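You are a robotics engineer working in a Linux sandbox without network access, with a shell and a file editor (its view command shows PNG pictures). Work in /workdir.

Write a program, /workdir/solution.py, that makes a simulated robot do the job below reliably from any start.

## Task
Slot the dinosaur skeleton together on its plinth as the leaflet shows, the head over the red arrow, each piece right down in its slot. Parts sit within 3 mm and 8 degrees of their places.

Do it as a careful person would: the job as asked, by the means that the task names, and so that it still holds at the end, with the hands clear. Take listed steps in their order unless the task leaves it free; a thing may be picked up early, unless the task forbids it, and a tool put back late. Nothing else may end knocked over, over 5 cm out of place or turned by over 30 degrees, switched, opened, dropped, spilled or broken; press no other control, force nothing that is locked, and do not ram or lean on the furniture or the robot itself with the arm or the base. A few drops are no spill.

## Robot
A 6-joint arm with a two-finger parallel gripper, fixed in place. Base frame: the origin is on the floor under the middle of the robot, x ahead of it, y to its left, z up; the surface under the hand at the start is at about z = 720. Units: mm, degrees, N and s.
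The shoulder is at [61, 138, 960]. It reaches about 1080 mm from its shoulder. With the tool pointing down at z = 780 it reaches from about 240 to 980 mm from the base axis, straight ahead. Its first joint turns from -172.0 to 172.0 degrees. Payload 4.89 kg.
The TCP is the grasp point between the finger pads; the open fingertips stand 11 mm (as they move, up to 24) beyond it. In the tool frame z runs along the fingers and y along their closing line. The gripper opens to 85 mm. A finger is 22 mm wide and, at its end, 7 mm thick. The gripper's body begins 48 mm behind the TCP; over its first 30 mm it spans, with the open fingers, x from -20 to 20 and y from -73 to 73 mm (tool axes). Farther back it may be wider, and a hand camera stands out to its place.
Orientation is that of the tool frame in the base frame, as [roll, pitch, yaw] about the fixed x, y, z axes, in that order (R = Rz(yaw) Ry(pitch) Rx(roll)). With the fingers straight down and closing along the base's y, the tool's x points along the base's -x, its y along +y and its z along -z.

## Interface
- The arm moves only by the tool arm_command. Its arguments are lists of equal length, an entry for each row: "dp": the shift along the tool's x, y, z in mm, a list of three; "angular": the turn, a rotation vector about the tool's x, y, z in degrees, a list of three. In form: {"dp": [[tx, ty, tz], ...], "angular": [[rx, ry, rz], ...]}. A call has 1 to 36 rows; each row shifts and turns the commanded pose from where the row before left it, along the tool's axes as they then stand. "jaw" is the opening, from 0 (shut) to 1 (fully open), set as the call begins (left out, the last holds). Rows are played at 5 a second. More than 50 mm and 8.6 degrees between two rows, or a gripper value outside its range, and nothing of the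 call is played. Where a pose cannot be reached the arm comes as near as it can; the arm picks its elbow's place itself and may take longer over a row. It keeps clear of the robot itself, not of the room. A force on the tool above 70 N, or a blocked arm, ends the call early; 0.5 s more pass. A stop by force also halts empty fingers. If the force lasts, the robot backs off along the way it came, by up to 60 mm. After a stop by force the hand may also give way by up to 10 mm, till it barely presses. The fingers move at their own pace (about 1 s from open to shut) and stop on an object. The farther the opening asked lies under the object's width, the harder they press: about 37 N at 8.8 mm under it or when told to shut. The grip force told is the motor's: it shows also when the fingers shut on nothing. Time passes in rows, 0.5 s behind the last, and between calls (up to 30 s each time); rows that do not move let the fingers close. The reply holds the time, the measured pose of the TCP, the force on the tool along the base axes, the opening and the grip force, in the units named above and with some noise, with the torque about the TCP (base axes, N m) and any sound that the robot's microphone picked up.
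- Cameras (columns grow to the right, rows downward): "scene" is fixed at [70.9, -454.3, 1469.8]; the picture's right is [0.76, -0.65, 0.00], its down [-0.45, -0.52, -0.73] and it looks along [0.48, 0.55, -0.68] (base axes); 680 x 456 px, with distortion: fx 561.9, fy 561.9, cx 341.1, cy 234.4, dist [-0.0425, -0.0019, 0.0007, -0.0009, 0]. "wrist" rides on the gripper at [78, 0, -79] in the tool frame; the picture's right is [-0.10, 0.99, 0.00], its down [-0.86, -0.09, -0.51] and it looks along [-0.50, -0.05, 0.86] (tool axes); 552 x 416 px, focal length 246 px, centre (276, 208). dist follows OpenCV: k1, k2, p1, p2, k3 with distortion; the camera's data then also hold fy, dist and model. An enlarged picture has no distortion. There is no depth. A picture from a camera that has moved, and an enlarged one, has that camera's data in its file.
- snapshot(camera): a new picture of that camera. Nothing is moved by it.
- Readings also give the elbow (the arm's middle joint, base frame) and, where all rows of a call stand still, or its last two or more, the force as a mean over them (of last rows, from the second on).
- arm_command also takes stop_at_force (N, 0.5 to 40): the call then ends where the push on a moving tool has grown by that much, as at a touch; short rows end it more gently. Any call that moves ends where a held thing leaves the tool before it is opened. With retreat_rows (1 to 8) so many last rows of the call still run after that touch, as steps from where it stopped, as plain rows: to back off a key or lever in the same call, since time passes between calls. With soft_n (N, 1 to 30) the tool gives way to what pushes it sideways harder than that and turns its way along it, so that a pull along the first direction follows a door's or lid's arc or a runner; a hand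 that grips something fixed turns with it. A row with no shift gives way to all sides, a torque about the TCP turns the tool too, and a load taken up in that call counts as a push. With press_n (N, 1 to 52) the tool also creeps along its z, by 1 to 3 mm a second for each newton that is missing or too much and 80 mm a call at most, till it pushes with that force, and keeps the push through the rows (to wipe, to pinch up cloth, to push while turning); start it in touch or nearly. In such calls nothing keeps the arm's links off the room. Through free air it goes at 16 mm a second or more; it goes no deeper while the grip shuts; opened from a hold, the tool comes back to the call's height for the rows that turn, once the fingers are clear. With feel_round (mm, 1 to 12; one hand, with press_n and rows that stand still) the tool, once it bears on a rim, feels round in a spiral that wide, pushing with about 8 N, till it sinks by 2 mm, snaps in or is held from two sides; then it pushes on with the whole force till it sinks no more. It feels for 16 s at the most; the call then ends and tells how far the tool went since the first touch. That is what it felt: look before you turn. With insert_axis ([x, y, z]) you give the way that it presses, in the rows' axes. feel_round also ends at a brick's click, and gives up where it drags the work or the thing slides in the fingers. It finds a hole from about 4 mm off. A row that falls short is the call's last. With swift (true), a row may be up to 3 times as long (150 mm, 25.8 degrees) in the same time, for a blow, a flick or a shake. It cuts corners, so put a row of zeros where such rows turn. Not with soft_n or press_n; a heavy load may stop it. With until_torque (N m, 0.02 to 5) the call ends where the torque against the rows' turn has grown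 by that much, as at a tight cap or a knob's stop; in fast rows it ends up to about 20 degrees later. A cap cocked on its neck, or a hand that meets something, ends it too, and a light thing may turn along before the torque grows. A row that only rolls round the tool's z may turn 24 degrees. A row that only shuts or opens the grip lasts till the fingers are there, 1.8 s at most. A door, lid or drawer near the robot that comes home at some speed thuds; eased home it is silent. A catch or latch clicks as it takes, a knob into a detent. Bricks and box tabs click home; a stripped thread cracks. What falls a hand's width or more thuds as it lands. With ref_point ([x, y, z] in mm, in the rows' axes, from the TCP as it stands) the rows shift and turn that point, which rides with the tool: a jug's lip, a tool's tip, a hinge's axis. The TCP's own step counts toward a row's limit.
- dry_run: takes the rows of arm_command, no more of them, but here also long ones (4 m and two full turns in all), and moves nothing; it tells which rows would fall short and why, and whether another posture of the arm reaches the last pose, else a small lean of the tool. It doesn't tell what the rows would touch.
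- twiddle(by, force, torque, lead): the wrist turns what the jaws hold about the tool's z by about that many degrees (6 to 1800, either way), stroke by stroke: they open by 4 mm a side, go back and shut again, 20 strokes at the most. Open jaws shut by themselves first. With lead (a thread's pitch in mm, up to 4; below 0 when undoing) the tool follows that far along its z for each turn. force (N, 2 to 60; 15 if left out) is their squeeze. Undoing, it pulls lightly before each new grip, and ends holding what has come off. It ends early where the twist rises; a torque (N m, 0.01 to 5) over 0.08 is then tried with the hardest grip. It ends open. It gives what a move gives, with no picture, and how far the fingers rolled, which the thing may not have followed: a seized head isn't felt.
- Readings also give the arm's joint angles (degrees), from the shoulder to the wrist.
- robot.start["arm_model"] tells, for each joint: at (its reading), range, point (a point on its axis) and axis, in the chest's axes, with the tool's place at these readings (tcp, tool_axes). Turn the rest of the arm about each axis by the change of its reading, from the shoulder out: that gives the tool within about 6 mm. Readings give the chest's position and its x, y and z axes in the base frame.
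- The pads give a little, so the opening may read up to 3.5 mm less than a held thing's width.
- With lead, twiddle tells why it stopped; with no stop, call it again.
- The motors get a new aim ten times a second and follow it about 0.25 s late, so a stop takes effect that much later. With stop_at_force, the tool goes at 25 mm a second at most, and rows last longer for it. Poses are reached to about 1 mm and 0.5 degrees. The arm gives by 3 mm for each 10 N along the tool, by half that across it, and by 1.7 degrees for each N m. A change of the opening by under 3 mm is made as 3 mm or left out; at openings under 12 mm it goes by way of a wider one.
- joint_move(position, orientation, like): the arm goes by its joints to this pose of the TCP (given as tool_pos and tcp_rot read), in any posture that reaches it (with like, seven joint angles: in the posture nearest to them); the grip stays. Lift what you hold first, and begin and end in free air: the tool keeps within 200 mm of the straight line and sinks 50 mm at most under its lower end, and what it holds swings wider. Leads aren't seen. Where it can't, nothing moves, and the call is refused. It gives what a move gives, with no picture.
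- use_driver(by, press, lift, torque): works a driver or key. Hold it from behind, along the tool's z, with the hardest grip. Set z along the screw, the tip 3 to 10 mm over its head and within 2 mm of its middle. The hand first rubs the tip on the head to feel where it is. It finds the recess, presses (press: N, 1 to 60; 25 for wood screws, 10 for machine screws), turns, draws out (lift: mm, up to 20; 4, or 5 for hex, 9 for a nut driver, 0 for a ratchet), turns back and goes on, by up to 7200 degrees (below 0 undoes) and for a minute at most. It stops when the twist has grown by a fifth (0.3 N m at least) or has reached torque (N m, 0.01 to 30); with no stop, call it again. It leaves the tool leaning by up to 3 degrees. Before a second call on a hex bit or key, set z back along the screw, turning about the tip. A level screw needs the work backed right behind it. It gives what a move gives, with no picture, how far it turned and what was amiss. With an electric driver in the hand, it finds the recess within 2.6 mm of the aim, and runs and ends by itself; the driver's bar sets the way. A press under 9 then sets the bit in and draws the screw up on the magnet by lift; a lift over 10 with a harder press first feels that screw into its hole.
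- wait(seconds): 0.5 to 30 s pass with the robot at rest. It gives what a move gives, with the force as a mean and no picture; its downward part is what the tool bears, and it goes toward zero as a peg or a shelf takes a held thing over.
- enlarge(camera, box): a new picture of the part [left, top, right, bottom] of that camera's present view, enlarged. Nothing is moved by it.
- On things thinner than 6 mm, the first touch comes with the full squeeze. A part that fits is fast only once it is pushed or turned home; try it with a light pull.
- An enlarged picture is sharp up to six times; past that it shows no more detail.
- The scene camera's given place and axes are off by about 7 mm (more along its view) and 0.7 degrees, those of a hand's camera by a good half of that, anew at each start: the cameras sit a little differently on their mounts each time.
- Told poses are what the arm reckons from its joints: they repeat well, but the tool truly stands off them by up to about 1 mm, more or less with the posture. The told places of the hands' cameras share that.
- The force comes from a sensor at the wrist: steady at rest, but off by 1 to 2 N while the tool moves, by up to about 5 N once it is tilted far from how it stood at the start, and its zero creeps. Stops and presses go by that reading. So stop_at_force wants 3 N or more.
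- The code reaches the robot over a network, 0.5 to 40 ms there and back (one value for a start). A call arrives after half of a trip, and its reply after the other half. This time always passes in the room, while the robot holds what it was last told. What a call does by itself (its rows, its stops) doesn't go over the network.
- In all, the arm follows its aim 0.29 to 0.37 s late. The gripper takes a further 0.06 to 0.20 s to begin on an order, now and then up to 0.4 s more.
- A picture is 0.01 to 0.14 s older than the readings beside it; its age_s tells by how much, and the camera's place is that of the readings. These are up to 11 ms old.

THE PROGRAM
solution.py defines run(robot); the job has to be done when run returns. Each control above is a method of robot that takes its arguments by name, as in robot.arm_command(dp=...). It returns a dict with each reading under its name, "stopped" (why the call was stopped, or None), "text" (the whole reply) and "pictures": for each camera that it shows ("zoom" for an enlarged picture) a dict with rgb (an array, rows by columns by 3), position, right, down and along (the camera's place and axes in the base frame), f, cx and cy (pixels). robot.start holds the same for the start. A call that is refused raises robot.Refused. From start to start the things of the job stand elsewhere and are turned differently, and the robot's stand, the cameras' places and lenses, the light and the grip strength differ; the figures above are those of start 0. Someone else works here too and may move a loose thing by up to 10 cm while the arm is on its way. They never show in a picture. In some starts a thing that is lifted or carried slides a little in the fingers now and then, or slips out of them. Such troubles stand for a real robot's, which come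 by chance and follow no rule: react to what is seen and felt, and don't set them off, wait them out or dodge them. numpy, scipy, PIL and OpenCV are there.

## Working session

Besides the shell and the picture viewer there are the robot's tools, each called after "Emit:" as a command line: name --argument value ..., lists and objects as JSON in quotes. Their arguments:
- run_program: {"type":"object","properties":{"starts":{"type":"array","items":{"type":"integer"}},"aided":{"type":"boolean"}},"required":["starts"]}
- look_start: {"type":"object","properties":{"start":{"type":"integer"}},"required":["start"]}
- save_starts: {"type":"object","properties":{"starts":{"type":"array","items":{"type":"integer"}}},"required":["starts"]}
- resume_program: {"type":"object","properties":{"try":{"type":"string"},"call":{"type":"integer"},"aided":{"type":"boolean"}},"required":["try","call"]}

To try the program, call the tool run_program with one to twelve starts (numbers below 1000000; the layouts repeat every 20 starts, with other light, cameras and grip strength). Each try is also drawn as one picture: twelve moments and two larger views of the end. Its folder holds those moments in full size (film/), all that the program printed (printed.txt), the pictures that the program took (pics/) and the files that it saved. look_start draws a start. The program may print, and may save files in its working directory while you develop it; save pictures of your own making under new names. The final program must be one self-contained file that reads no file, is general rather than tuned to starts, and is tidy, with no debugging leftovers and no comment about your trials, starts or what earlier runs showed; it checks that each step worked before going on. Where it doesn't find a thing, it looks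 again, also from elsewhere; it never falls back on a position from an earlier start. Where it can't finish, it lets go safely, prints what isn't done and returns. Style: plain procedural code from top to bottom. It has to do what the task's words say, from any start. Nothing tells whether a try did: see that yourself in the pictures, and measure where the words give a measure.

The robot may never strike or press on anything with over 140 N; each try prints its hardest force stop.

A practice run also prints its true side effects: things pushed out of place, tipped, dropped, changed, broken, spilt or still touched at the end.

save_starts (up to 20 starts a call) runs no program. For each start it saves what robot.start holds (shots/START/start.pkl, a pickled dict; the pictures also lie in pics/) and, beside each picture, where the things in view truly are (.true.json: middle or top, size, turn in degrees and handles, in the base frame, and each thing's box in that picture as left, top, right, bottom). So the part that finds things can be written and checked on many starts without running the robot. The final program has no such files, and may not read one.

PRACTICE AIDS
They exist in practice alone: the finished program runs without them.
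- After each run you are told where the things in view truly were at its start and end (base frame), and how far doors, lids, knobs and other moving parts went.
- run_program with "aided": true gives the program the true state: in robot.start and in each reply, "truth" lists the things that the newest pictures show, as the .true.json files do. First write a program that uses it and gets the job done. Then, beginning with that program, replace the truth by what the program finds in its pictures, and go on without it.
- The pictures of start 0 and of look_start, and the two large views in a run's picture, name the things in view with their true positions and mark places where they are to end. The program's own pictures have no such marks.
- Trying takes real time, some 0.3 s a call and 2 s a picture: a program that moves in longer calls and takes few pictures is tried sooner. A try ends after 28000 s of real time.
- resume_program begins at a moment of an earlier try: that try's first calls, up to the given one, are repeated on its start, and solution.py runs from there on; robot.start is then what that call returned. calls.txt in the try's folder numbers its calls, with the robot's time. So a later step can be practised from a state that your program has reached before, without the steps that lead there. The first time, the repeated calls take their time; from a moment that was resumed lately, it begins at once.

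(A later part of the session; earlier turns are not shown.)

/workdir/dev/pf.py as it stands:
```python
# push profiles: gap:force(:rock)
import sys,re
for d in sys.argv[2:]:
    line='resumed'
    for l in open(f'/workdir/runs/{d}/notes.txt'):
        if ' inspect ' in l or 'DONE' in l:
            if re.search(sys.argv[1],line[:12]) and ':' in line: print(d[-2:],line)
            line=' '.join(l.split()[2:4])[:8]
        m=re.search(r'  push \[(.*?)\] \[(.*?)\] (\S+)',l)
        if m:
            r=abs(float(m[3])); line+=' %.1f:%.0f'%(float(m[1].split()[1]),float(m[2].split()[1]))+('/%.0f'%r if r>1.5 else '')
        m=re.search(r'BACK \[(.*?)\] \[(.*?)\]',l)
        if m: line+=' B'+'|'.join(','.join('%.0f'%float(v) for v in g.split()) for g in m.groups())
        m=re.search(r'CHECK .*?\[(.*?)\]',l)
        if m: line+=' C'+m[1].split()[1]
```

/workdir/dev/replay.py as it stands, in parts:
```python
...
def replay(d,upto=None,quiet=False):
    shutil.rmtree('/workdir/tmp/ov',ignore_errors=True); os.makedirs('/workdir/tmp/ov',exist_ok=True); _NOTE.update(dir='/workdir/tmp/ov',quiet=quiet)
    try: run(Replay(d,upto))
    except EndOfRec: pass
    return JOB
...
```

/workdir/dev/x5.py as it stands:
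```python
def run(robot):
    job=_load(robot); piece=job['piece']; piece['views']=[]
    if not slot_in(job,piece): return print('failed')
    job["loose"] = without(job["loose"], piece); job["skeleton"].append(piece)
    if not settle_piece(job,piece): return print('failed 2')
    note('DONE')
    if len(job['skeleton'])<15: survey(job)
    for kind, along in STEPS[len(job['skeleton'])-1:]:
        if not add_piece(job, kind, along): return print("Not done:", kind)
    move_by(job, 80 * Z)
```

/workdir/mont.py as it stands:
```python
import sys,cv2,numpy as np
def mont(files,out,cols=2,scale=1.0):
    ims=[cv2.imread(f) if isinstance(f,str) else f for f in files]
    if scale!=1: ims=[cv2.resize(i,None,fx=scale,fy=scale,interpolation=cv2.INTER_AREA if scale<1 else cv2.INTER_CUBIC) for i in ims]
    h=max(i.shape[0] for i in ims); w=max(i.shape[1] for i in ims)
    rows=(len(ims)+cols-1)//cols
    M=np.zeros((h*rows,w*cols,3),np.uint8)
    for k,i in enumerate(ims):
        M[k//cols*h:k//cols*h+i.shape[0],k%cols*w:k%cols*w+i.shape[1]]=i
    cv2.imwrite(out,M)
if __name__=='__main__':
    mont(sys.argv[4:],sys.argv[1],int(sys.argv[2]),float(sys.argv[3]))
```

```bash
cd /workdir && cp -r src tmp/src_045 && cat src/00_head.py src/30_vision.py src/50_calib.py; python3 dev/pf.py . 045_start20
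```

```text
"""Slots the dinosaur skeleton together on its plinth.

Every part of the kit is a flat plate of known outline, so each is found and measured by fitting its
edges in the pictures. The plinth gives the kit's size and calibrates both cameras. Poses are 4 x 4
matrices in the base frame; units are mm, degrees and N.
"""
from itertools import product

import cv2
import numpy as np
from scipy.spatial.transform import Rotation

# ---------------------------------------------------------------- pictures

def told_pose(picture):
    u, _, v = np.linalg.svd(np.array([picture[axis] for axis in ("right", "down", "along")]).T)
    return pose(u @ v, picture["position"])


def make_view(picture, mount, tool, opening):
    """A picture with what is needed to measure in it; mount corrects its camera's told pose."""
    rgb = np.asarray(picture["rgb"], np.uint8)
    tone = cv2.GaussianBlur(60 * np.log(np.float32(rgb) + 45), (0, 0), 0.8)
    noise = np.median(np.linalg.norm(tone[:, 2:] - tone[:, :-2], axis=2)) / 2
    return {"rgb": rgb, "tone": tone, "noise": max(noise, 0.15), "told": told_pose(picture),
            "mount": mount, "f": picture["f"], "tool": tool,
            "centre": np.array([picture["cx"], picture["cy"]]) - 0.5,
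            "hand": hand_plates(tool, opening, 1.5)}


def camera_pose(view):
    return view["told"] @ view["mount"]["pose"]


def project(view, points):
    """Pixels and depths of points in the base frame."""
    seen = apply(inverse(camera_pose(view)), points)
    depth = np.maximum(seen[..., 2], 1.0)
    return seen[..., :2] / depth[..., None] * view["f"] + view["centre"], depth


def in_picture(view, pixels, margin=3):
    rows, columns = view["rgb"].shape[:2]
    return ((pixels >= margin) & (pixels < (columns - 1 - margin, rows - 1 - margin))).all(-1)


def read_pixels(image, pixels):
    pixels = pixels.astype(np.float32)
    return cv2.remap(image, pixels[..., 0], pixels[..., 1], cv2.INTER_LINEAR,
                     borderMode=cv2.BORDER_REPLICATE)


def look_up(image, pixels, *layer):
    """The values at the nearest pixels; the border's stand for all that lie outside."""
    columns = np.clip(pixels[..., 0] + 0.5, 0, image.shape[1] - 1).astype(int)
    rows = np.clip(pixels[..., 1] + 0.5, 0, image.shape[0] - 1).astype(int)
    return image[(rows, columns, *layer)]


def direction_bin(x, y):
    return np.round(np.arctan2(y, x) * 12 / np.pi).astype(int) % 12


def edge_distances(view):
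    """For twelve directions of an edge's normal, the distance to such an edge in 1/5 pixels."""
    if "distances" not in view:
        dx, dy = (cv2.Sobel(view["tone"], cv2.CV_32F, *way) / 8 for way in ((1, 0), (0, 1)))
        xx, yy, xy = (dx * dx).sum(2), (dy * dy).sum(2), (dx * dy).sum(2)
        angle = np.arctan2(2 * xy, xx - yy) / 2
        strength = 20 * np.sqrt(np.hypot(xx - yy, 2 * xy)) / view["noise"]
        gx, gy = strength * np.cos(angle), strength * np.sin(angle)
        edges = cv2.Canny(gx.astype(np.int16), gy.astype(np.int16), 55, 90, L2gradient=True) > 0
        bins = direction_bin(gx, gy)
        view["distances"] = np.full((*edges.shape, 12), 255, np.uint8)
        for k in range(12):
            others = np.uint8(~(edges & ((bins - k + 1) % 12 <= 2)))
            distances = cv2.distanceTransform(others, cv2.DIST_L2, 3)[1:-1, 1:-1]
            view["distances"][1:-1, 1:-1, k] = np.minimum(5 * distances + 0.5, 255)
    return view["distances"]


# ---------------------------------------------------------------- fitting plates to pictures

def placing_of(job, body, view):
    """Maps a body's nominal outline to the base frame. A held body's pose is in the tool frame."""
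    place = view["tool"] @ body["pose"] if body.get("held") else body["pose"]
    return place @ np.diag([job["scale"]] * 3 + [1])


def unhidden(job, body, view, points):
    """Which points of a body lie in the picture, clear of the hand and of all known bodies."""
    eye = camera_pose(view)[:3, 3]
    clear = in_picture(view, project(view, points)[0])
    if not body.get("held"):
        clear &= points[:, 2] > body.get("hidden below", -np.inf)
    bodies = [body] + [other for other in job["skeleton"] + job["loose"]
                       if other is not body and not other["kind"] == body["kind"] == "plinth"]
    plates = [(KIT[other["kind"]], placing_of(job, other, view)) for other in bodies]
    for shape, placing in plates + view["hand"]:
        clear[clear] = ~hidden_by(shape, placing, points[clear], eye)
    return clear


def visible_edges(job, body, view):
    """A body's edge samples that show in a view: points, pixels, normals, depths, silhouette."""
    placing = placing_of(job, body, view)
    points, tangents, first, second = KIT[body["kind"]]["edges"].transpose(1, 0, 2)
    to_eye = unit(apply(np.linalg.inv(placing), camera_pose(view)[:3, 3]) - points)
    facing = np.c_[(to_eye * first).sum(1), (to_eye * second).sum(1)]
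    silhouette = facing[:, 0] * facing[:, 1] < 0
    pixels, depth = project(view, apply(placing, points))
    along = project(view, apply(placing, points + tangents))[0] - pixels
    per_mm = view["f"] / depth
    narrowest = facing.min(1) * 2 * KIT[body["kind"]]["half"] * per_mm
    keep = silhouette | ((narrowest > 3) & (tangents[:, 2] == 0))
    keep &= np.linalg.norm(along, axis=1) > 0.3 * per_mm
    if body["kind"] == "plinth":
        keep &= first[:, 2] > 0
    keep[keep] = unhidden(job, body, view, apply(placing, points + 0.25 * (first + second))[keep])
    normals = unit(along[:, ::-1] * (1, -1))
    return points[keep], pixels[keep], normals[keep], depth[keep], silhouette[keep]


def match_edges(job, body, view, reach):
    """Pairs each visible edge sample with the likeliest edge within reach pixels of it."""
    points, pixels, normals, _, silhouette = visible_edges(job, body, view)
    offsets, found = np.zeros(len(points)), np.zeros(len(points), bool)
    if len(points):
        steps = np.arange(-reach - 1, reach + 1.01, 0.5)
        line = pixels[:, None] + normals[:, None] * steps[:, None]
        along = (normals[:, ::-1] * (1, -1))[:, None]
        profile = sum(read_pixels(view["tone"], line + k * along) for k in (-1.5, 0, 1.5)) / 3
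        slope = np.linalg.norm(profile[:, 2:] - profile[:, :-2], axis=2)
        left, middle, right = slope[:, :-2], slope[:, 1:-1], slope[:, 2:]
        peaks = (middle > left) & (middle >= right) & (middle > 2.2 * view["noise"])
        merit = peaks * np.sqrt(middle) * np.exp(-(steps[2:-2] / reach) ** 2)
        best = np.arange(len(points)), merit.argmax(1)
        bend = np.minimum((left - 2 * middle + right)[best], -1e-6)
        offsets, found = steps[2:-2][best[1]] + 0.25 * (left - right)[best] / bend, peaks[best]
    return {"body": body, "view": view, "points": points[found], "normals": normals[found],
            "pixels": (pixels + normals * offsets[:, None])[found],
            "offsets": np.where(found, offsets, np.inf), "silhouette": silhouette}


def free(node, spread, pivot=np.zeros(3)):
    """Frees a body's or a mount's pose for a fit, with the expected error in its own axes."""
    return {"node": node, "start": node["pose"].copy(), "spread": np.array(spread, float),
            "pivot": np.array(pivot, float)}


def solve(job, matches, freedoms, softness=1.0, fit_scale=False):
    """Robust least squares on matched edges; changes the freed poses and, if asked, the scale."""
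    size = 6 * len(freedoms) + 1
    prior = np.r_[np.concatenate([f["spread"] for f in freedoms]), 0.05 if fit_scale else 1e-7]
    for _ in range(4):
        normal = np.diag(prior ** -2)
        pull = np.zeros(size)
        for k, freedom in enumerate(freedoms):
            moved, pivot = inverse(freedom["start"]) @ freedom["node"]["pose"], freedom["pivot"]
            pull[6 * k:6 * k + 6] = -np.r_[apply(moved, pivot) - pivot, turn_of(moved)]
        pull = normal @ pull
        for match in matches:
            body, view, normals = match["body"], match["view"], match["normals"]
            to_camera = inverse(camera_pose(view)) @ placing_of(job, body, view)
            seen = apply(to_camera, match["points"])
            ray, per_mm = seen[:, :2] / seen[:, 2:], view["f"] / seen[:, 2]
            error = ((match["pixels"] - ray * view["f"] - view["centre"]) * normals).sum(1)
            in_camera = np.c_[normals, -(normals * ray).sum(1)] * per_mm[:, None]
            in_body = in_camera @ to_camera[:3, :3] / job["scale"]
            rows = np.zeros((len(error), size))
            rows[:, -1] = (in_body * match["points"]).sum(1)
            for k, freedom in enumerate(freedoms):
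                if freedom["node"] is body:
                    arm = match["points"] * job["scale"] - freedom["pivot"]
                    rows[:, 6 * k:6 * k + 6] = np.c_[in_body, np.radians(np.cross(arm, in_body))]
                elif freedom["node"] is view["mount"]:
                    twist = np.radians(np.cross(seen, in_camera))
                    rows[:, 6 * k:6 * k + 6] = -np.c_[in_camera, twist]
            noise = np.hypot(0.4, 0.1 * per_mm) * softness
            weight = 1 / (noise ** 2 + error ** 2) / 4
            normal += rows.T @ (rows * weight[:, None])
            pull += rows.T @ (weight * error)
        change = np.linalg.solve(normal, pull)
        job["scale"] += change[-1]
        for k, freedom in enumerate(freedoms):
            node = freedom["node"]
            node["pose"] = nudged(node["pose"], change[6 * k:6 * k + 6], freedom["pivot"])
    return np.linalg.inv(normal)


def refine(job, bodies, views, freedoms, reaches=(4, 3, 2, 2), fit_scale=False):
    for reach in reaches:
        matches = [match_edges(job, body, view, reach) for body in bodies for view in views]
        covariance = solve(job, matches, freedoms, reach / 2, fit_scale)
    return covariance


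def support(job, body, views, slack=0.2):
    """The share of a body's visible edge samples that lie within slack mm of the pictures' edges."""
    hits = total = 0
    for view in views:
        depth = project(view, placing_of(job, body, view)[:3, 3])[1]
        tolerance = min(np.hypot(0.8, slack * view["f"] / depth), 3)
        match = match_edges(job, body, view, round(tolerance) + 1)
        weight = np.where(match["silhouette"], 1.0, 0.4)
        hits += weight[abs(match["offsets"]) < tolerance].sum()
        total += weight.sum()
    return hits / (total + 5)


def align(job, body, views, span, pivot=np.zeros(3), count=3000):
    """Moves a body, by up to span in its own axes, to where its edges best meet the pictures'."""
    random, span = np.random.default_rng(0), np.array(span, float)
    samples = []
    for view in views:
        points, _, normals, depth, _ = visible_edges(job, body, view)
        if len(points) > 10:
            some = random.permutation(len(points))[:160]
            samples.append((view, points[some] * job["scale"] - pivot,
                            direction_bin(*normals[some].T), view["f"] / depth.mean()))
    if not samples:
        return

    def misfit(changes, share):
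        turns = Rotation.from_rotvec(changes[:, 3:], degrees=True).as_matrix()
        cost = 0
        for view, points, bins, per_mm in samples:
            moved = points @ turns.transpose(0, 2, 1) + (changes[:, :3] + pivot)[:, None]
            pixels = project(view, apply(placing_of(job, body, view), moved / job["scale"]))[0]
            cap = 1.5 + 0.3 * share * span[:3].max() * per_mm
            gaps = np.float32(look_up(edge_distances(view), pixels, bins)) / 5
            cost = cost + np.minimum(gaps / cap, 1).sum(1)
        return cost

    best = np.zeros((1, 6))
    for share in (1, 0.3, 0.12, 0.05):
        changes = best[random.integers(len(best), size=count)]
        changes = np.vstack([best, changes + share * span * random.uniform(-1, 1, (count, 6))])
        cost = np.concatenate([misfit(batch, share) for batch in np.array_split(changes, 12)])
        best = changes[np.argsort(cost)[:round(30 * share) + 2]]
    body["pose"] = nudged(body["pose"], best[0], pivot)


# ---------------------------------------------------------------- the plinth and the cameras

def plinth_guesses(view, top):
    """Likely poses of the plinth, from matching its pattern in the view as seen from above."""
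    cell, corner = 4.0, np.array([50.0, -850.0])
    columns, rows = np.meshgrid(np.arange(290), np.arange(425))
    ground = np.dstack([corner[0] + cell * columns, corner[1] + cell * rows, 0 * rows + top])
    pixels = project(view, ground)[0]
    red, green, blue = np.log(read_pixels(np.float32(view["rgb"]), pixels) + 20).transpose(2, 0, 1)
    plan = np.dstack([green, 2 * (red - green), 2 * (green - blue)])
    plan[~in_picture(view, pixels)] = plan.mean((0, 1))
    offsets = np.dstack([*np.meshgrid(*[np.arange(-42, 43) * cell] * 2), np.zeros((85, 85))])
    found = []
    for yaw in range(0, 360, 4):
        x, y, _ = apply(turn(-yaw * Z), offsets).transpose(2, 0, 1)
        beyond = np.maximum(abs(x) - PLINTH_SIZE[0] / 2, abs(y) - PLINTH_SIZE[1] / 2)
        pattern = np.where(beyond[..., None] < 0, (0.8, 0.2, 0.7), 0.0)
        for place, width, length in PLINTH_SLOTS:
            pattern[(abs(x - place) < width * 0.6) & (abs(y) < length / 2)] = (-0.2, 0.2, 0.5)
        pattern[(x > ARROW[0][0]) & (1.5 * abs(y) < ARROW[1][0] - x)] = (0.0, 1.8, 0.3)
        pattern = (pattern - pattern[beyond < 20].mean(0)) * (beyond < 20)[..., None]
        scores = cv2.matchTemplate(plan, pattern.astype(np.float32), cv2.TM_CCOEFF_NORMED)
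        _, score, _, at = cv2.minMaxLoc(scores)
        middle = corner + cell * (np.array(at) + 42)
        found.append((score, shift(*middle, top - PLINTH_SIZE[2] / 2) @ turn(yaw * Z)))
    peaks = [found[k] for k in range(len(found))
             if found[k][0] >= max(found[(k + n) % len(found)][0] for n in range(-4, 5))]
    return [guess for _, guess in sorted(peaks, key=lambda peak: -peak[0])[:4]]


def plinth_colour(job, plinth, view, points):
    """The median colour at some points of the plinth's top."""
    points = np.c_[points, np.full(len(points), PLINTH_SIZE[2] / 2)]
    pixels = project(view, apply(placing_of(job, plinth, view), points))[0]
    return np.median(look_up(view["rgb"], pixels), 0)


def fit_plinth(job, guess, view, span):
    """The plinth as one view alone places it, or None if it does not show there."""
    plinth = {"kind": "plinth", "pose": guess}
    align(job, plinth, [view], [span, span, span, 0, 0, 4], count=5000)
    refine(job, [plinth], [view], [free(plinth, [30, 30, 30, 1, 1, 3])], (8, 6, 4, 3, 2, 2))
    return plinth if support(job, plinth, [view]) > 0.6 else None


def spot_plinth(job, camera, top):
    """Looks for the plinth, with its red arrow, anywhere in a camera's field.

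    One view cannot tell size from distance, so the plinth is taken to be at the height top.
    """
    whole = look(job, camera)
    for guess in plinth_guesses(whole, top):
        view = look(job, camera, corners_of(job, {"kind": "plinth", "pose": guess}), margin=50)
        plinth = view and fit_plinth(job, guess, view, 25)
        if plinth:
            arrow = np.mean(ARROW, 0) + 0.3 * (ARROW - np.mean(ARROW, 0))
            here, there = (plinth_colour(job, plinth, view, way * arrow) + 5 for way in (1, -1))
            if here[0] / here[1] > 1.25 * there[0] / there[1]:
                eye, middle = camera_pose(view)[:3, 3], plinth["pose"][:3, 3]
                ratio = (eye[2] - top + PLINTH_SIZE[2] / 2) / (eye[2] - middle[2])
                plinth["pose"][:3, 3] = eye + ratio * (middle - eye)
                job["scale"] *= ratio
                return plinth
    return None


def find_plinth(job, top):
    """Finds the plinth with either camera, moving the arm about if it does not show."""
    for bearing in (None, 0, 30, -30):
        if bearing is not None:
            move(job, turn(bearing * Z) @ pointing_down((520, 0, top + 340), 0))
        for camera in ("scene", "wrist"):
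            plinth = spot_plinth(job, camera, top)
            if plinth:
                return plinth
    return None


def work_frame(job):
    """A frame on the board under the plinth: x across it, away from the robot, and z up."""
    plinth = job["plinth"]["pose"]
    across = plinth[:3, 1] * np.sign(plinth[:2, 1] @ plinth[:2, 3])
    foot = plinth[:3, 3] - job["scale"] * PLINTH_SIZE[2] / 2 * Z
    return shift(*foot) @ turn(heading(across) * Z)


def plinth_matches(job, views, span):
    """The plinth's edges in each view that shows it, wherever the camera's error puts them."""
    plinth = job["plinth"]
    fits = [(fit_plinth(job, plinth["pose"], view, span), view) for view in views if view]
    return [dict(match_edges(job, fit, view, 2), body=plinth) for fit, view in fits if fit]


def calibrate_hand_camera(job):
    """Finds the hand camera's mounting error, the plinth's pose and the kit's size together."""
    plinth, mount, work = job["plinth"], job["mounts"]["wrist"], work_frame(job)
    stations = [((0, 0, 240), 0, (0, 0)), ((0, 25, 175), 75, (0, 0)), ((0, 0, 190), 20, (20, 0)),
                ((25, 0, 190), 0, (0, 18)), ((-50, 0, 180), 0, (0, -18)),
                ((0, 0, 190), -20, (-20, 0)), ((0, -25, 175), -75, (0, 0)),
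                ((0, 0, 150), 0, (0, 0))]
    views = []
    for position, yaw, lean in stations:
        move(job, work @ pointing_down(position, yaw) @ turn([*lean, 0]), settle=2)
        views.append(look(job, "wrist", corners_of(job, plinth), margin=30))
    matches = plinth_matches(job, views, 35)
    if len(matches) < 6:
        return False
    plinth["pose"] = shift(*plinth["pose"][:3, 3]) @ turn(heading(plinth["pose"][:3, 0]) * Z)
    freedoms = [free(plinth, [50, 50, 50, 0.05, 0.05, 10]), free(mount, [8, 8, 8, 1, 1, 1])]
    for softness in (60, 15, 4):
        solve(job, matches, [dict(f, spread=f["spread"] * softness ** 0.5) for f in freedoms],
              softness, fit_scale=True)
    views = [match["view"] for match in matches]
    refine(job, [plinth], views, freedoms, fit_scale=True)
    return support(job, plinth, views) > 0.75


def calibrate_scene_camera(job, views):
    """Corrects the scene camera's pose so that it sees the plinth where the hand camera does."""
    plinth, mount = job["plinth"], job["mounts"]["scene"]
    matches = plinth_matches(job, views, 35)
    if not matches:
        return False
    freedoms = [free(mount, [10, 10, 15, 1, 1, 1])]
    for softness in (60, 15, 4):
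        solve(job, matches, freedoms, softness)
    views = [match["view"] for match in matches]
    refine(job, [plinth], views, freedoms)
    return support(job, plinth, views) > 0.55


20 resumed 18.4:3 13.2:0 8.5:0 5.2:1 2.3:-0 0.2:3 0.1:6/2 B2,5,-0|3,-1,-0 B0,-0,-0|0,0,-0 C-0.11
20 tail bon 19.3:3 16.0:0 12.9:2 9.6:0 9.1:1/2 6.8:0/2 3.7:0 1.6:0 -0.3:1 B2,-0,-1|2,-1,-0 B-0,-0,-0|-0,-0,-0 C-0.24
20 tail bon 20.2:2/3 18.0:1/2 17.3:1/2 15.2:1/2 14.4:1/2 11.9:1 10.1:3/2 10.2:1/3 9.6:4/5 6.1:0/5 4.7:0/5 1.6:0/5 0.4:4/6 0.3:4/7 B-1,17,1|0,1,-0 B-2,-0,-0|-2,0,-0 B1,0,-0|1,-0,-0 C0.42
20 frill 0. 19.1:5 14.0:0 10.5:-0 9.4:3 7.0:0 5.2:-0 3.4:0 1.6:0 0.9:4 0.9:6/3 B0,-1,-1|0,2,-2 B-1,-1,-1|-1,-1,-1 B0,-1,-1|0,-2,-2 C-0.12
20 horns 0. 20.0:4 17.3:3/2 15.2:1/2 13.4:1/2 11.4:2 9.8:3/2 8.4:3/2 7.6:3/4 5.6:3/5 2.8:3/5 0.3:4/5 -1.7:2/6 B-1,1,0|-0,13,-1
20 horns 0. 1.8:-0 0.5:2 -0.8:1/3 B2,-0,0|2,4,-0 B1,-0,-0|1,-1,-0 C0.67
```

```bash
cd /workdir && cut -c1-170 runs/045_start20/notes.txt | grep -v -E "plan|route|seen|touch|plinth" | tail -n 150
```

```text
164   push [-0.77 17.29 0.02] [-0.74 0.97 0.59] 1.84 
167     bb [-0.47 -0.08 -0.86] [-0.59 5.77 0.23] [0.65 0.95]
167   push [-0.59 15.25 0.83] [-0.50 1.00 -0.09] 2.16 
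170     bb [-1.08 -0.27 -0.85] [-1.23 6.47 0.07] [0.77 0.96]
170   push [-0.80 14.37 0.78] [-0.36 0.55 1.01] 2.49 
173     bb [-1.25 -0.35 -0.71] [-1.30 3.35 0.23] [0.76 0.95]
173   push [-0.87 11.94 0.70] [-1.73 0.86 0.23] 1.37 
176     bb [-0.79 -0.25 -0.76] [-0.86 4.17 0.27] [0.70 0.94]
176   push [-0.66 10.11 0.66] [-0.90 2.71 -0.77] 1.64 
179     bb [-0.16 -0.07 -0.84] [-0.41 8.66 0.22] [0.72 0.94]
179   push [-0.49 10.17 0.90] [-0.40 1.01 -0.26] 3.21 
182     bb [-1.15 -0.27 -0.93] [-1.77 13.62 0.19] [0.47 0.89]
182   push [-0.86 9.64 0.41] [-0.35 3.83 -1.28] 5.10 
185     bb [0.60 -0.12 -0.89] [0.09 12.41 0.17] [0.64 0.92]
185   push [-0.80 6.13 0.13] [-1.30 0.49 -0.03] 4.60 
188     bb [0.08 -0.27 -0.78] [-0.47 12.90 -0.03] [0.77 0.90]
188   push [-0.84 4.65 0.03] [-0.85 0.41 0.89] 4.83 
191     bb [-0.07 0.02 -0.78] [-0.64 13.35 0.22] [0.77 0.89]
191   push [-0.45 1.63 0.25] [-0.91 0.27 0.18] 4.89 
194     bb [-0.59 -0.13 -0.58] [-1.40 15.82 -0.34] [0.61 0.88]
194   push [-0.84 0.39 -0.03] [0.24 3.98 -1.49] 5.85 
197     bb [-0.21 -0.01 -0.52] [-1.44 19.56 0.81] [0.64 0.89]
197   push [-0.78 0.33 -0.16] [-0.15 3.60 -1.37] 7.17 
198   ease [-0.40 3.13 -0.04] [-0.95 0.17 0.98] 7.17 
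205     bb [0.02 0.71 -0.21] [-0.79 16.57 1.13] [0.86 0.92]
205 BACK [-0.79 16.57 1.13] [0.02 0.71 -0.21]
205   leg [-0.30 0.20 -0.38] [1.15 0.80 -0.00] [0.90 0.95]
208   regrip 6.00 [1.60 0.10 0.50]
210   entered [0.44 5.48 7.28] [0.60 -1.70 1.80] 
211   reseat [0.14 0.48 -0.52] [0.70 1.00 12.90] 
213   centred [-0.26 0.48 -0.42] [1.70 1.50 5.60]
219     bb [-2.09 0.05 -0.26] [-2.09 -0.17 -0.18] [0.78 0.93]
219 BACK [-2.09 -0.17 -0.18] [-2.09 0.05 -0.26]
219   leg [-0.07 0.01 -2.48] [-0.10 0.45 0.00] [0.87 0.97]
222   regrip 6.00 [1.00 0.40 0.70]
222   entered [0.57 2.61 0.21] [1.00 0.40 0.70] 
223   reseat [0.87 1.61 -0.49] [-0.10 4.20 13.70] 
225   centred [0.77 -0.69 -0.09] [2.30 2.60 4.60]
231     bb [0.91 -0.20 -0.01] [0.91 0.05 -0.30] [0.79 0.92]
231 BACK [0.91 0.05 -0.30] [0.91 -0.20 -0.01]
234 CHECK tail bone [-0.02 0.42 -0.26] [1.92 0.79 -0.02] [0.88 0.94]
234 DONE
238 inspect frill 0.79 0.88 [87.17 -293.45 3.05 90.14 0.54 -0.48]
244 grip 6.00 19.50 [1.10 0.70 0.10] [-0.23 -0.08 0.19 -0.30 -0.10 -0.11]
245   up 6.00 [0.10 0.20 -0.80] False
246 lift 6.00 [0.95 -111.70 203.52] 
250 joint frill [0.77 0.83] [0.31 0.59 0.35 -0.02 -0.12 0.56]
250 joint backbone [0.76 0.84] [0.21 0.05 -0.06 -0.05 -0.01 -0.01]
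252   enter [0.73 18.35 0.22] [-0.81 5.10 0.16] 0.10 
254     bb [1.31 -0.36 -0.72] [1.32 0.75 0.14] [0.80 0.86]
254   push [0.19 19.08 -0.21] [-0.82 5.10 0.12] -0.38 
257     bb [0.45 -0.43 -0.44] [0.45 -0.34 -0.29] [0.74 0.90]
257   push [-0.66 14.02 0.04] [-0.85 0.29 0.75] -0.01 
260     bb [0.46 -0.18 -0.44] [0.46 0.05 0.14] [0.87 0.90]
260   push [-0.19 10.51 0.66] [0.09 -0.10 0.11] -0.07 
263     bb [0.53 -0.37 -0.24] [0.56 3.04 -0.04] [0.87 0.89]
263   push [-0.74 9.38 0.07] [-0.06 2.81 0.34] -1.23 
266     bb [1.25 -0.07 -0.46] [1.26 1.29 0.43] [0.84 0.91]
266   push [-0.40 7.04 -0.04] [-0.79 0.49 -0.25] -0.47 
269     bb [2.15 -0.12 -0.61] [2.15 0.64 0.31] [0.85 0.90]
269   push [-0.38 5.16 0.02] [-1.18 -0.11 -0.37] -0.26 
272     bb [0.92 -0.16 -0.36] [0.93 0.30 0.56] [0.90 0.94]
272   push [-0.31 3.44 -0.07] [0.04 0.20 0.90] -0.15 
275     bb [0.90 -0.02 -0.73] [0.90 0.28 0.41] [0.80 0.87]
275   push [-0.55 1.56 -0.15] [-0.51 0.40 0.07] -0.09 
278     bb [1.03 -0.33 -1.07] [1.06 2.24 0.12] [0.82 0.85]
278   push [-0.31 0.86 -0.07] [-1.68 3.62 0.13] -0.92 
281     bb [0.52 -0.84 -1.22] [0.73 7.21 -1.53] [0.79 0.62]
281   push [-0.93 0.86 0.48] [-1.03 5.88 -0.45] -2.92 
282   ease [-1.36 1.82 -0.62] [-0.40 0.39 -0.14] -2.92 
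289     bb [0.32 -1.20 -1.02] [0.35 2.09 -1.66] [0.68 0.88]
289 BACK [0.32 -1.20 -1.02] [0.35 2.09 -1.66]
289   leg [0.02 0.07 -1.36] [-1.50 1.44 0.00] [0.72 0.95]
292   regrip 6.00 [1.30 0.50 0.50]
292   entered [1.36 -1.26 1.80] [1.30 0.50 0.50] 
293   reseat [0.86 0.54 -2.00] [0.80 2.30 7.30] 
295   centred [0.46 0.44 -1.90] [2.80 4.20 4.70]
301     bb [-1.41 -1.05 -0.90] [-1.41 -1.31 -1.47] [0.67 0.94]
301 BACK [-1.41 -1.05 -0.90] [-1.41 -1.31 -1.47]
301   leg [-0.33 0.16 -3.10] [-1.14 1.73 0.00] [0.60 0.94]
304   regrip 6.00 [0.20 0.30 0.40]
304   entered [0.70 2.13 -1.80] [0.20 0.30 0.40] 
305   reseat [0.30 0.33 -2.00] [1.80 2.10 7.30] 
307   centred [0.20 -0.07 -2.00] [2.00 2.30 5.20]
313     bb [0.09 -1.17 -0.90] [0.09 -1.63 -1.66] [0.66 0.89]
313 BACK [0.09 -1.17 -0.90] [0.09 -1.63 -1.66]
316 CHECK frill [-0.07 -0.12 -0.16] [-0.03 0.57 -0.18] [0.89 0.90]
316 DONE
320 inspect horns 0.67 0.95 [-51.78 -252.12 3.12 90.09 0.96 -0.87]
326 grip 6.00 19.90 [0.70 0.30 0.50] [-1.17 -0.33 -0.10 0.10 -0.00 -0.08]
327   up 6.00 [-0.60 0.50 -0.90] False
328 lift 6.00 [15.19 -139.61 188.62] 
332 joint horns [0.75 0.94] [0.49 -0.07 0.17 0.06 0.07 0.77]
332 joint backbone [0.86 0.78] [-0.69 0.34 0.32 -0.28 0.02 0.08]
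334   enter [0.59 19.11 0.85] [-0.41 4.29 1.40] 0.27 
336     bb [0.15 -0.42 -0.33] [0.17 2.14 -0.36] [0.79 0.83]
336   push [0.62 20.04 -0.45] [-0.41 4.32 1.31] -0.91 
339     bb [-0.76 -0.60 -0.07] [-0.62 5.92 -0.57] [0.71 0.92]
339   push [0.24 17.27 -1.78] [-0.65 2.83 0.65] -2.36 
342     bb [-0.26 -0.39 -0.25] [-0.14 5.74 -0.46] [0.72 0.86]
342   push [0.26 15.18 -1.73] [-0.55 0.65 -1.06] -2.22 
345     bb [0.30 -0.49 0.18] [0.41 5.17 -0.51] [0.73 0.89]
345   push [-0.04 13.39 -1.49] [0.68 0.95 -2.10] -2.05 
348     bb [0.40 -0.46 0.20] [0.44 3.39 -0.61] [0.76 0.92]
348   push [0.19 11.42 -1.82] [1.13 2.23 0.11] -1.38 
351     bb [0.57 -0.60 -0.01] [0.64 4.15 -0.58] [0.72 0.90]
351   push [0.34 9.78 -1.16] [-0.80 2.56 -0.31] -1.71 
354     bb [-0.04 -0.47 0.29] [0.10 6.22 -0.79] [0.72 0.90]
354   push [0.79 8.43 -0.84] [-0.06 2.91 0.28] -2.42 
357     bb [-0.76 -0.09 0.77] [-0.38 10.68 -0.98] [0.82 0.91]
357   push [1.18 7.62 -0.43] [-0.13 3.24 0.48] -3.91 
360     bb [-0.00 -0.13 0.69] [0.55 12.90 -1.21] [0.78 0.88]
360   push [0.96 5.57 -0.50] [1.07 3.26 1.09] -4.74 
363     bb [-0.64 -0.11 0.91] [0.01 13.99 -1.14] [0.75 0.91]
363   push [1.42 2.78 -0.44] [1.12 3.49 1.06] -5.13 
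366     bb [-0.16 -0.45 0.68] [0.57 14.50 -1.72] [0.70 0.88]
366   push [1.63 0.27 -0.90] [0.26 3.66 1.18] -5.44 
369     bb [-0.22 -0.29 0.69] [0.61 15.61 -1.46] [0.71 0.88]
369   push [1.21 -1.74 -0.69] [0.29 2.31 0.69] -5.79 
370   ease [1.42 0.57 -0.82] [-0.98 0.22 -1.08] -5.79 
377     bb [-0.65 0.82 0.13] [-0.14 13.34 -1.33] [0.67 0.92]
377 BACK [-0.65 0.82 0.13] [-0.14 13.34 -1.33]
377   leg [0.34 0.19 0.23] [-0.15 -1.27 -0.00] [0.69 0.96]
380   regrip 6.00 [0.80 0.50 0.30]
382   entered [4.15 -4.33 10.81] [0.70 0.80 0.50] stopped in row 9: the force on the tool changed by
383   reseat [0.85 0.07 -0.59] [-1.50 1.10 11.90] 
385   centred [0.05 0.07 -0.39] [2.20 0.70 5.00]
391     bb [-0.84 2.23 -0.05] [-0.84 1.27 -1.14] [0.42 0.40]
393     bb [0.01 -0.13 -1.16] [0.00 -0.25 0.24] [0.53 0.53]
397 inspect horns 0.67 0.92 [-0.87 -138.15 96.27 88.45 -0.40 0.12]
400     bb [1.33 -1.15 0.31] [1.34 -1.94 1.90] [0.47 0.45]
403   regrip 6.00 [1.10 0.40 0.20]
405     bb [0.00 -0.06 0.27] [0.01 -0.12 1.47] [0.36 0.57]
405   push [-0.11 1.82 -1.04] [0.20 -0.30 0.01] 0.04 
408     bb [0.91 0.08 0.49] [0.95 3.44 0.19] [0.76 0.83]
408   push [0.22 0.52 -0.40] [0.37 2.20 -0.53] -1.20 
411     bb [1.65 0.07 0.72] [1.84 7.76 0.11] [0.70 0.85]
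411   push [0.70 -0.77 -0.13] [1.46 0.97 -0.57] -2.79 
412   ease [0.66 -1.16 -0.48] [0.12 -0.01 -0.39] -2.79 
419     bb [1.56 -0.10 0.48] [1.61 3.76 -0.44] [0.69 0.90]
419 BACK [1.56 -0.10 0.48] [1.61 3.76 -0.44]
419   leg [0.37 0.18 1.13] [-0.07 0.18 0.00] [0.70 0.96]
422   regrip 6.00 [1.40 1.00 0.50]
422   entered [1.52 -2.91 3.63] [1.40 1.00 0.50] 
423   reseat [0.72 -0.01 -0.37] [-0.60 -0.30 12.10] 
425   centred [0.42 0.19 -0.27] [2.90 0.10 4.80]
431     bb [1.06 -0.50 -0.04] [1.06 -0.85 -0.42] [0.56 0.89]
431 BACK [1.06 -0.50 -0.04] [1.06 -0.85 -0.42]
434 CHECK horns [-0.30 0.67 -0.17] [-1.69 0.38 -1.32] [0.89 0.80]
434 DONE
```

```bash
cd /workdir && ls runs/045_start20 | head -50; ls runs/045_start20 | wc -l; cat dev/note.py dev/rec.py dev/replay.py dev/pics.py dev/state.py; grep -n -E "^(38|39|40)" runs/045_start20/notes.txt | cut -c1-150
```

```text
calls.txt
film
film.png
notes.txt
pics
printed.txt
rec.pkl
solution.py
8

# ---- dev notes
import os as _os
_NOTE={'n':0,'dir':None,'quiet':False}
draw=globals().get("draw")
def _fmt(v):
    if isinstance(v,(float,np.floating)): return f'{v:.2f}'
    if isinstance(v,(list,tuple,np.ndarray)): return '['+' '.join(_fmt(x) for x in v)+']'
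    return str(v)
def note(*a,bodies=None,views=None,job=None,truth=None):
    n=getattr(globals().get('JOB',{}).get('robot'),'n',0)
    if a[0] is not None:
        line=f'{n} '+' '.join(_fmt(v) for v in a)
        if _NOTE['dir']:
            if not _NOTE['quiet']: print(line)
        else: open('notes.txt','a').write(line+'\n')
    if views and _NOTE['dir']:
        for k,v in enumerate(views): cv2.imwrite(f"{_NOTE['dir']}/{n:03d}_{a[0] or 'joint'}_{k}.png",draw(job,v,bodies))

# ---- dev recorder
import pickle as _pk, time as _tm, traceback as _tb
np.set_printoptions(precision=2,suppress=True,linewidth=200)
def six(T): return np.r_[T[:3,3],turn_of(T)]
def _pack(r):
    r=dict(r); r['pictures']={k:dict(p,rgb=cv2.imencode('.png',p['rgb'],[cv2.IMWRITE_PNG_COMPRESSION,1])[1]) for k,p in r.get('pictures',{}).items()}; return r
class _Rec:
    def __init__(s,robot):
        s._r=robot; s.start=robot.start; s.Refused=robot.Refused; s.f=open('rec.pkl','wb'); _pk.dump(('start',{},_pack(robot.start)),s.f); s.n=0
    def __getattr__(s,name):
        def call(**kw):
            r=getattr(s._r,name)(**kw); s.n+=1; _pk.dump((name,kw,_pack(r)),s.f); s.f.flush(); return r
        return call
_run=run
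def run(robot):
    t=_tm.process_time()
    try: _run(_Rec(robot))
    except Exception: print(_tb.format_exc())
    import resource; print('cpu',round(_tm.process_time()-t),'MB',resource.getrusage(0).ru_maxrss>>10)
exec(open('/workdir/dev/lib.py').read())
exec(open('/workdir/dev/note.py').read())
import os,shutil
for _f in os.environ.get("X","").split(): exec(open("/workdir/dev/"+_f+".py").read())
def replay(d,upto=None,quiet=False):
    shutil.rmtree('/workdir/tmp/ov',ignore_errors=True); os.makedirs('/workdir/tmp/ov',exist_ok=True); _NOTE.update(dir='/workdir/tmp/ov',quiet=quiet)
    try: run(Replay(d,upto))
    except EndOfRec: pass
    return JOB
if __name__=='__main__' and len(sys.argv)>1 and sys.argv[0].endswith('replay.py'):
    replay(sys.argv[1],int(sys.argv[2]) if len(sys.argv)>2 else None,len(sys.argv)>3)
# pics.py RUN:call,call ... -> tmp/m.png
import sys,pickle,cv2,numpy as np
ims=[]
for a in sys.argv[1:]:
    d,ns=a.split(':'); ns=list(map(int,ns.split(','))); f=open(f'/workdir/runs/{d}/rec.pkl','rb'); got={}
    for n in range(max(ns)+1):
        name,kw,r=pickle.load(f)
        if n in ns and r.get('pictures'):
            im=cv2.imdecode(list(r['pictures'].values())[0]['rgb'],1)[:,:,::-1]; im=(255*(cv2.resize(im,(552,416))/255.)**0.75).astype(np.uint8)
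            cv2.putText(im,f'{d} {n}',(4,14),0,0.5,(0,255,255),1); got[n]=im
    ims+=[got[n] for n in ns if n in got]
while len(ims)%3 and len(ims)>3: ims.append(0*ims[0])
cv2.imwrite('/workdir/tmp/m.png',np.vstack([np.hstack(ims[i:i+3]) for i in range(0,len(ims),3)]))
# state.py RUN upto : dumps the job after each measure_joint to tmp/state/RUN_call.pkl
exec(open('/workdir/dev/replay.py').read())
os.makedirs('/workdir/tmp/state',exist_ok=True)
def note(*a,**k): pass
_mj=measure_joint
def measure_joint(job,piece,doubt):
    r=_mj(job,piece,doubt)
    st={k:job[k] for k in job if k not in('robot','survey','reading','obstacles')}
    v=piece.pop('views'); st['piece']=piece
    st['pictures']={k:dict(p,rgb=p['rgb'].shape) for k,p in job['robot'].start['pictures'].items()}
    pickle.dump(st,open(f'/workdir/tmp/state/{sys.argv[1]}_{job["robot"].n}.pkl','wb')); piece['views']=v
    return r
replay(sys.argv[1],int(sys.argv[2]),True)
26:38   reseat [0.45 -0.82 -1.20] [0.70 -1.00 9.30] 
27:40   centred [0.25 -0.52 -1.10] [1.00 -1.30 4.60]
234:380   regrip 6.00 [0.80 0.50 0.30]
235:382   entered [4.15 -4.33 10.81] [0.70 0.80 0.50] stopped in row 9: the force on the tool changed by
236:383   reseat [0.85 0.07 -0.59] [-1.50 1.10 11.90] 
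237:385   centred [0.05 0.07 -0.39] [2.20 0.70 5.00]
238:389 plinth [0.88 0.82] [0.28 0.14 -0.07 -0.04]
239:391     bb [-0.84 2.23 -0.05] [-0.84 1.27 -1.14] [0.42 0.40]
240:393     bb [0.01 -0.13 -1.16] [0.00 -0.25 0.24] [0.53 0.53]
241:397 inspect horns 0.67 0.92 [-0.87 -138.15 96.27 88.45 -0.40 0.12]
242:400     bb [1.33 -1.15 0.31] [1.34 -1.94 1.90] [0.47 0.45]
243:403   regrip 6.00 [1.10 0.40 0.20]
244:405     bb [0.00 -0.06 0.27] [0.01 -0.12 1.47] [0.36 0.57]
245:405   push [-0.11 1.82 -1.04] [0.20 -0.30 0.01] 0.04 
246:408     bb [0.91 0.08 0.49] [0.95 3.44 0.19] [0.76 0.83]
247:408   push [0.22 0.52 -0.40] [0.37 2.20 -0.53] -1.20 
```

```bash
cd /workdir && cat dev/lib.py | head -70; cat dev/score.py dev/ev.py dev/x3.py dev/lint.py
```

```text
import glob,sys,pickle,json,time
sys.path.insert(0,'/workdir')
from mont import mont
_src=''.join(open(f).read() for f in sorted(glob.glob(__import__('os').environ.get('SRC','/workdir/src')+'/*.py')))
open('/workdir/tmp/_all.py','w').write(_src)
exec(compile(_src,'/workdir/tmp/_all.py','exec'))
np.set_printoptions(precision=2,suppress=True,linewidth=200)
NAMES={'hind leg piece':'hind leg','foreleg piece':'foreleg','neck frill':'frill','horn piece':'horns','dinosaur plinth':'plinth'}
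def draw(job,view,bodies,up=1,gamma=0.7):
    im=(255*(view['rgb'][:,:,::-1]/255.)**gamma).astype(np.uint8).copy()
    if up!=1: im=cv2.resize(im,None,fx=up,fy=up,interpolation=cv2.INTER_CUBIC)
    for b in bodies:
        px=visible_edges(job,b,view)[1]; off=match_edges(job,b,view,2)['offsets']
        for p,o in zip(px,off):
            cv2.circle(im,tuple((((p+.5)*up-.5)*16).astype(int).tolist()),12,(0,255,0) if abs(o)<1 else (255,0,255),-1,cv2.LINE_AA,4)
    return im
def six(T): return np.r_[T[:3,3],turn_of(T)]
def upright_at(p,yaw): return shift(*p)@turn(yaw*Z)@turn(90*X)
def load_rec(d):
    out=[]; f=open(f'/workdir/runs/{d}/rec.pkl','rb')
    while True:
        try: out.append(pickle.load(f))
        except EOFError: return out
def unpack(r):
    r=dict(r); r['pictures']={k:dict(p,rgb=cv2.imdecode(p['rgb'],1)) for k,p in r.get('pictures',{}).items()}; return r
class EndOfRec(Exception): pass
class Replay:
    Refused=KeyError
    def __init__(s,d,upto=None):
        s.f=open(f'/workdir/runs/{d}/rec.pkl','rb'); s.start=unpack(pickle.load(s.f)[2]); s.n=0; s.upto=upto or 10**6
    def __getattr__(s,name):
        def call(**kw):
            s.n+=1
            if s.n>s.upto: raise EndOfRec
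            try: r=pickle.load(s.f)
            except EOFError: raise EndOfRec
            if r[0]!=name: print('DIVERGED at',s.n,name,r[0]); raise EndOfRec
            return unpack(r[2])
        return call
def truth_bodies(things,scale):
    out=[]
    for o in things:
        k=NAMES.get(o['name'],o['name'])
        if k not in KIT: continue
        if k=='plinth': T=shift(*o['centre'])@turn(o['yaw']*Z)
        else:
            mid=(KIT[k]['low']+KIT[k]['high'])/2*scale
            T=upright_at(o['centre'],o['yaw']+(0 if k=='backbone' else -90))@shift(-mid[0],-mid[1],0)
        out.append({'kind':k,'pose':T})
    return out
exec(open('/workdir/dev/lib.py').read())
import re,os
def score(things,scale):
    p=[o for o in things if 'plinth' in o['name']][0]
    job={'scale':scale,'skeleton':[{'kind':'plinth','pose':shift(*p['centre'])@turn(p['yaw']*Z)}]}
    out=[];worst=0
    for kind,along in STEPS:
        b={'kind':kind,'along':along}; b['pose']=seat_of(job,b); job['skeleton'].append(b)
        c=apply(b['pose'],np.r_[(KIT[kind]['low']+KIT[kind]['high'])/2*scale,0])
        cand=[o for o in things if NAMES.get(o['name'],o['name'])==kind]
        if not cand: out.append(kind[:2]+'?'); continue
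        o=min(cand,key=lambda o:np.linalg.norm(o['centre']-c)); e=(o['centre']-c)@job['skeleton'][0]['pose'][:3,:3]
        a=max(abs(wrapped(2*(o['yaw']-p['yaw']))/2),o.get('tilt',0)); worst=max(worst,np.linalg.norm(e))
        if np.linalg.norm(e)>1.8 or a>3: out.append(f"{kind[:2]}{along:.0f}[{e[0]:.1f} {e[1]:.1f} {e[2]:.1f}]{a:.0f}")
    return 'worst %.1f '%worst+' '.join(out[:6])
def last_things(d):
    sets=[]
    for n,kw,rep in load_rec(d)[-25:]:
        t=rep.get('truth')
        if t: sets.append(t['things'] if isinstance(t,dict) else t)
    things=[]
    for name in {o['name'] for s in sets for o in s}:
        things+=max([[o for o in s if o['name']==name] for s in sets[::-1]],key=len)
    return things
if sys.argv[0].endswith('score.py'):
  for pat in sys.argv[1:]:
    for d in sorted(glob.glob(f'/workdir/runs/{pat}*')):
        d=os.path.basename(d); N=open(f"/workdir/runs/{d}/notes.txt").read() if os.path.exists(f"/workdir/runs/{d}/notes.txt") else ""
        scale=float(re.search(r'scale (\S+)',N)[1])/(1000 if 'permille' in N else 1)
        rock=[]
        for part in re.split(r'\d+ inspect ',N)[1:]:
            r=[abs(float(m)) for m in re.findall(r'push \[.*?\] \[.*?\] (\S+)',part)]
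            if r and part[:2] in('ta','fr','ho'): rock.append('%.0f'%max(r))
        try: sc=score(last_things(d),scale)
        except Exception as e: sc='no truth'
        print(d,sc,'| rock',' '.join(rock),'| lifts',N.count(' lift '),'enters',N.count(' enter '),'regrips',N.count(' regrip '),'reseats',N.count(' reseat '),'inspects',N.count(' inspect '))
# merged timeline: key notes and true movements of the plinth, board and leaflet
exec(open('/workdir/dev/lib.py').read())
import re
d=sys.argv[1]; lo=int(sys.argv[2]) if len(sys.argv)>2 else 0; hi=int(sys.argv[3]) if len(sys.argv)>3 else 10**6
pat=sys.argv[4] if len(sys.argv)>4 else 'DROP|inspect|plan|grip |lift|SHORT|down|CHECK|touch|inhand'
rec=load_rec(d); out=[]; last={}
for n,(name,kw,r) in enumerate(rec):
    t=r.get('truth') or []; t=t['things'] if isinstance(t,dict) else t
    for o in t:
        if any(k in o['name'] for k in('plinth','work board','leaflet')):
            c=np.array(o['centre']); k=o['name'].split()[-1]
            if k=='board' and c[2]<650: continue
            if k in last and np.linalg.norm(c-last[k])>3: out.append((n-.5,f"{n} ** {k} moved {c-last[k]} {name} {r.get('tool_pos')} {r.get('tcp_rot')}")); last[k]=c
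            last.setdefault(k,c)
prev=None
for l in open(f'/workdir/runs/{d}/notes.txt'):
    if re.search(pat,l):
        l=re.sub(r'(\d\d)\.\d\d',r'\1',l.rstrip())[:150]
        if ' plan ' in l and prev and ' plan ' in prev: out.pop(); l+=' +'
        out.append((int(l.split()[0]),l)); prev=l
for n,l in sorted(out,key=lambda e:e[0]):
    if lo<=n<=hi: print(l)

# ---- dev: inject drops while carrying
_carry=carry; _DROP={'rng':None,'n':{}}
DROP_P=0.6
def carry(job,piece,route):
    if _DROP['rng'] is None: _DROP['rng']=np.random.default_rng(int(abs(job['work'][:3,3].sum())*1000)+SEED)
    rng=_DROP['rng']; key=len(job['skeleton'])
    if holding(job,piece) and key not in _DROP['n']:
        _DROP['n'][key]=1
        if rng.random()<DROP_P:
            poses=[tool_pose(job)]
            for t in route: poses+=path_between(poses[-1],t,40)
            k=0 if rng.random()<0.4 else rng.integers(1,len(poses)+1)
            part=poses[:k+1]
            for first in range(0,len(part)-1,36): job['reading']=job['robot'].arm_command(**rows_of(part[first:first+37]))
            note('DROP',piece['kind'],k,len(poses),apply(inverse(job['work']),corners_of(job,piece)).min(0))
            move(job,shift(*rng.normal(0,1.2,3))@tool_pose(job)@turn(rng.normal(0,2,3)),jaw=min(1,(piece['width']+14)/85),settle=2); move_by(job,-60*tool_pose(job)[:3,2]); set_jaws(job,0)
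            return
    _carry(job,piece,route)
SEED=0
import symtable,builtins,sys
src=open('/workdir/solution.py').read(); top=symtable.symtable(src,'s','exec')
defined={s.get_name() for s in top.get_symbols() if s.is_assigned() or s.is_imported()}|set(dir(builtins)); used=set()
def walk(t):
    for s in t.get_symbols():
        if s.is_referenced() and (s.is_global() or t is top):
            used.add(s.get_name())
            if s.get_name() not in defined: print('UNDEFINED',s.get_name(),'in',t.get_name())
    for c in t.get_children(): walk(c)
walk(top)
if len(sys.argv)>1 and sys.argv[1]=='final':
    print('unused',defined-used-set(dir(builtins))); print('long',[k+1 for k,l in enumerate(src.split('\n')) if len(l)>100], 'lines',src.count('\n'))
```

```bash
cd /workdir && cat > dev/rr.py <<'E'
# rr.py RUN upto : replay a resumed run (tmp/st.py must hold its state); dumps job at given calls
exec(open('/workdir/dev/replay.py').read())
exec(open('/workdir/tmp/st.py').read()); exec(open('/workdir/dev/x5.py').read())
_fb=follow_backbone
def follow_backbone(job,end,rock=4):
    st={k:job[k] for k in job if k not in('robot','survey','obstacles')}
    n=job['robot'].n+2
    import copy
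    if n in DUMP: st=pickle.dumps(st)
    v=_fb(job,end,rock)
    if n in DUMP: pickle.dump((st,[{k:x[k] for k in x if k!='mount'} for x in v],end,rock),open(f'/workdir/tmp/fb_{n}.pkl','wb'))
    return v
DUMP=(391,393,400,405,431)
replay(sys.argv[1],int(sys.argv[2]),True)
E
time python3 dev/rr.py 045_start20 434; ls tmp/ov | tail -40; cat mont.py
```

```text
363_    bb_0.png
363_    bb_1.png
366_    bb_0.png
366_    bb_1.png
369_    bb_0.png
369_    bb_1.png
375_plinth_0.png
375_plinth_1.png
377_    bb_0.png
377_    bb_1.png
377_  leg_0.png
377_  leg_1.png
389_plinth_0.png
389_plinth_1.png
391_    bb_0.png
391_    bb_1.png
393_    bb_0.png
393_    bb_1.png
397_inspect_0.png
397_inspect_1.png
400_    bb_0.png
400_    bb_1.png
405_    bb_0.png
405_    bb_1.png
408_    bb_0.png
408_    bb_1.png
411_    bb_0.png
411_    bb_1.png
417_plinth_0.png
417_plinth_1.png
419_    bb_0.png
419_    bb_1.png
419_  leg_0.png
419_  leg_1.png
429_plinth_0.png
429_plinth_1.png
431_    bb_0.png
431_    bb_1.png
434_CHECK_0.png
434_CHECK_1.png
import sys,cv2,numpy as np
def mont(files,out,cols=2,scale=1.0):
    ims=[cv2.imread(f) if isinstance(f,str) else f for f in files]
    if scale!=1: ims=[cv2.resize(i,None,fx=scale,fy=scale,interpolation=cv2.INTER_AREA if scale<1 else cv2.INTER_CUBIC) for i in ims]
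    h=max(i.shape[0] for i in ims); w=max(i.shape[1] for i in ims)
    rows=(len(ims)+cols-1)//cols
    M=np.zeros((h*rows,w*cols,3),np.uint8)
    for k,i in enumerate(ims):
        M[k//cols*h:k//cols*h+i.shape[0],k%cols*w:k%cols*w+i.shape[1]]=i
    cv2.imwrite(out,M)
if __name__=='__main__':
    mont(sys.argv[4:],sys.argv[1],int(sys.argv[2]),float(sys.argv[3]))
real	0m58.994s
user	0m57.710s
sys	0m1.497s
```

```bash
cd /workdir && python3 mont.py tmp/m.png 2 1.25 "tmp/ov/391_    bb_0.png" "tmp/ov/391_    bb_1.png" "tmp/ov/393_    bb_0.png" "tmp/ov/393_    bb_1.png"
```

```text
(no output)
```

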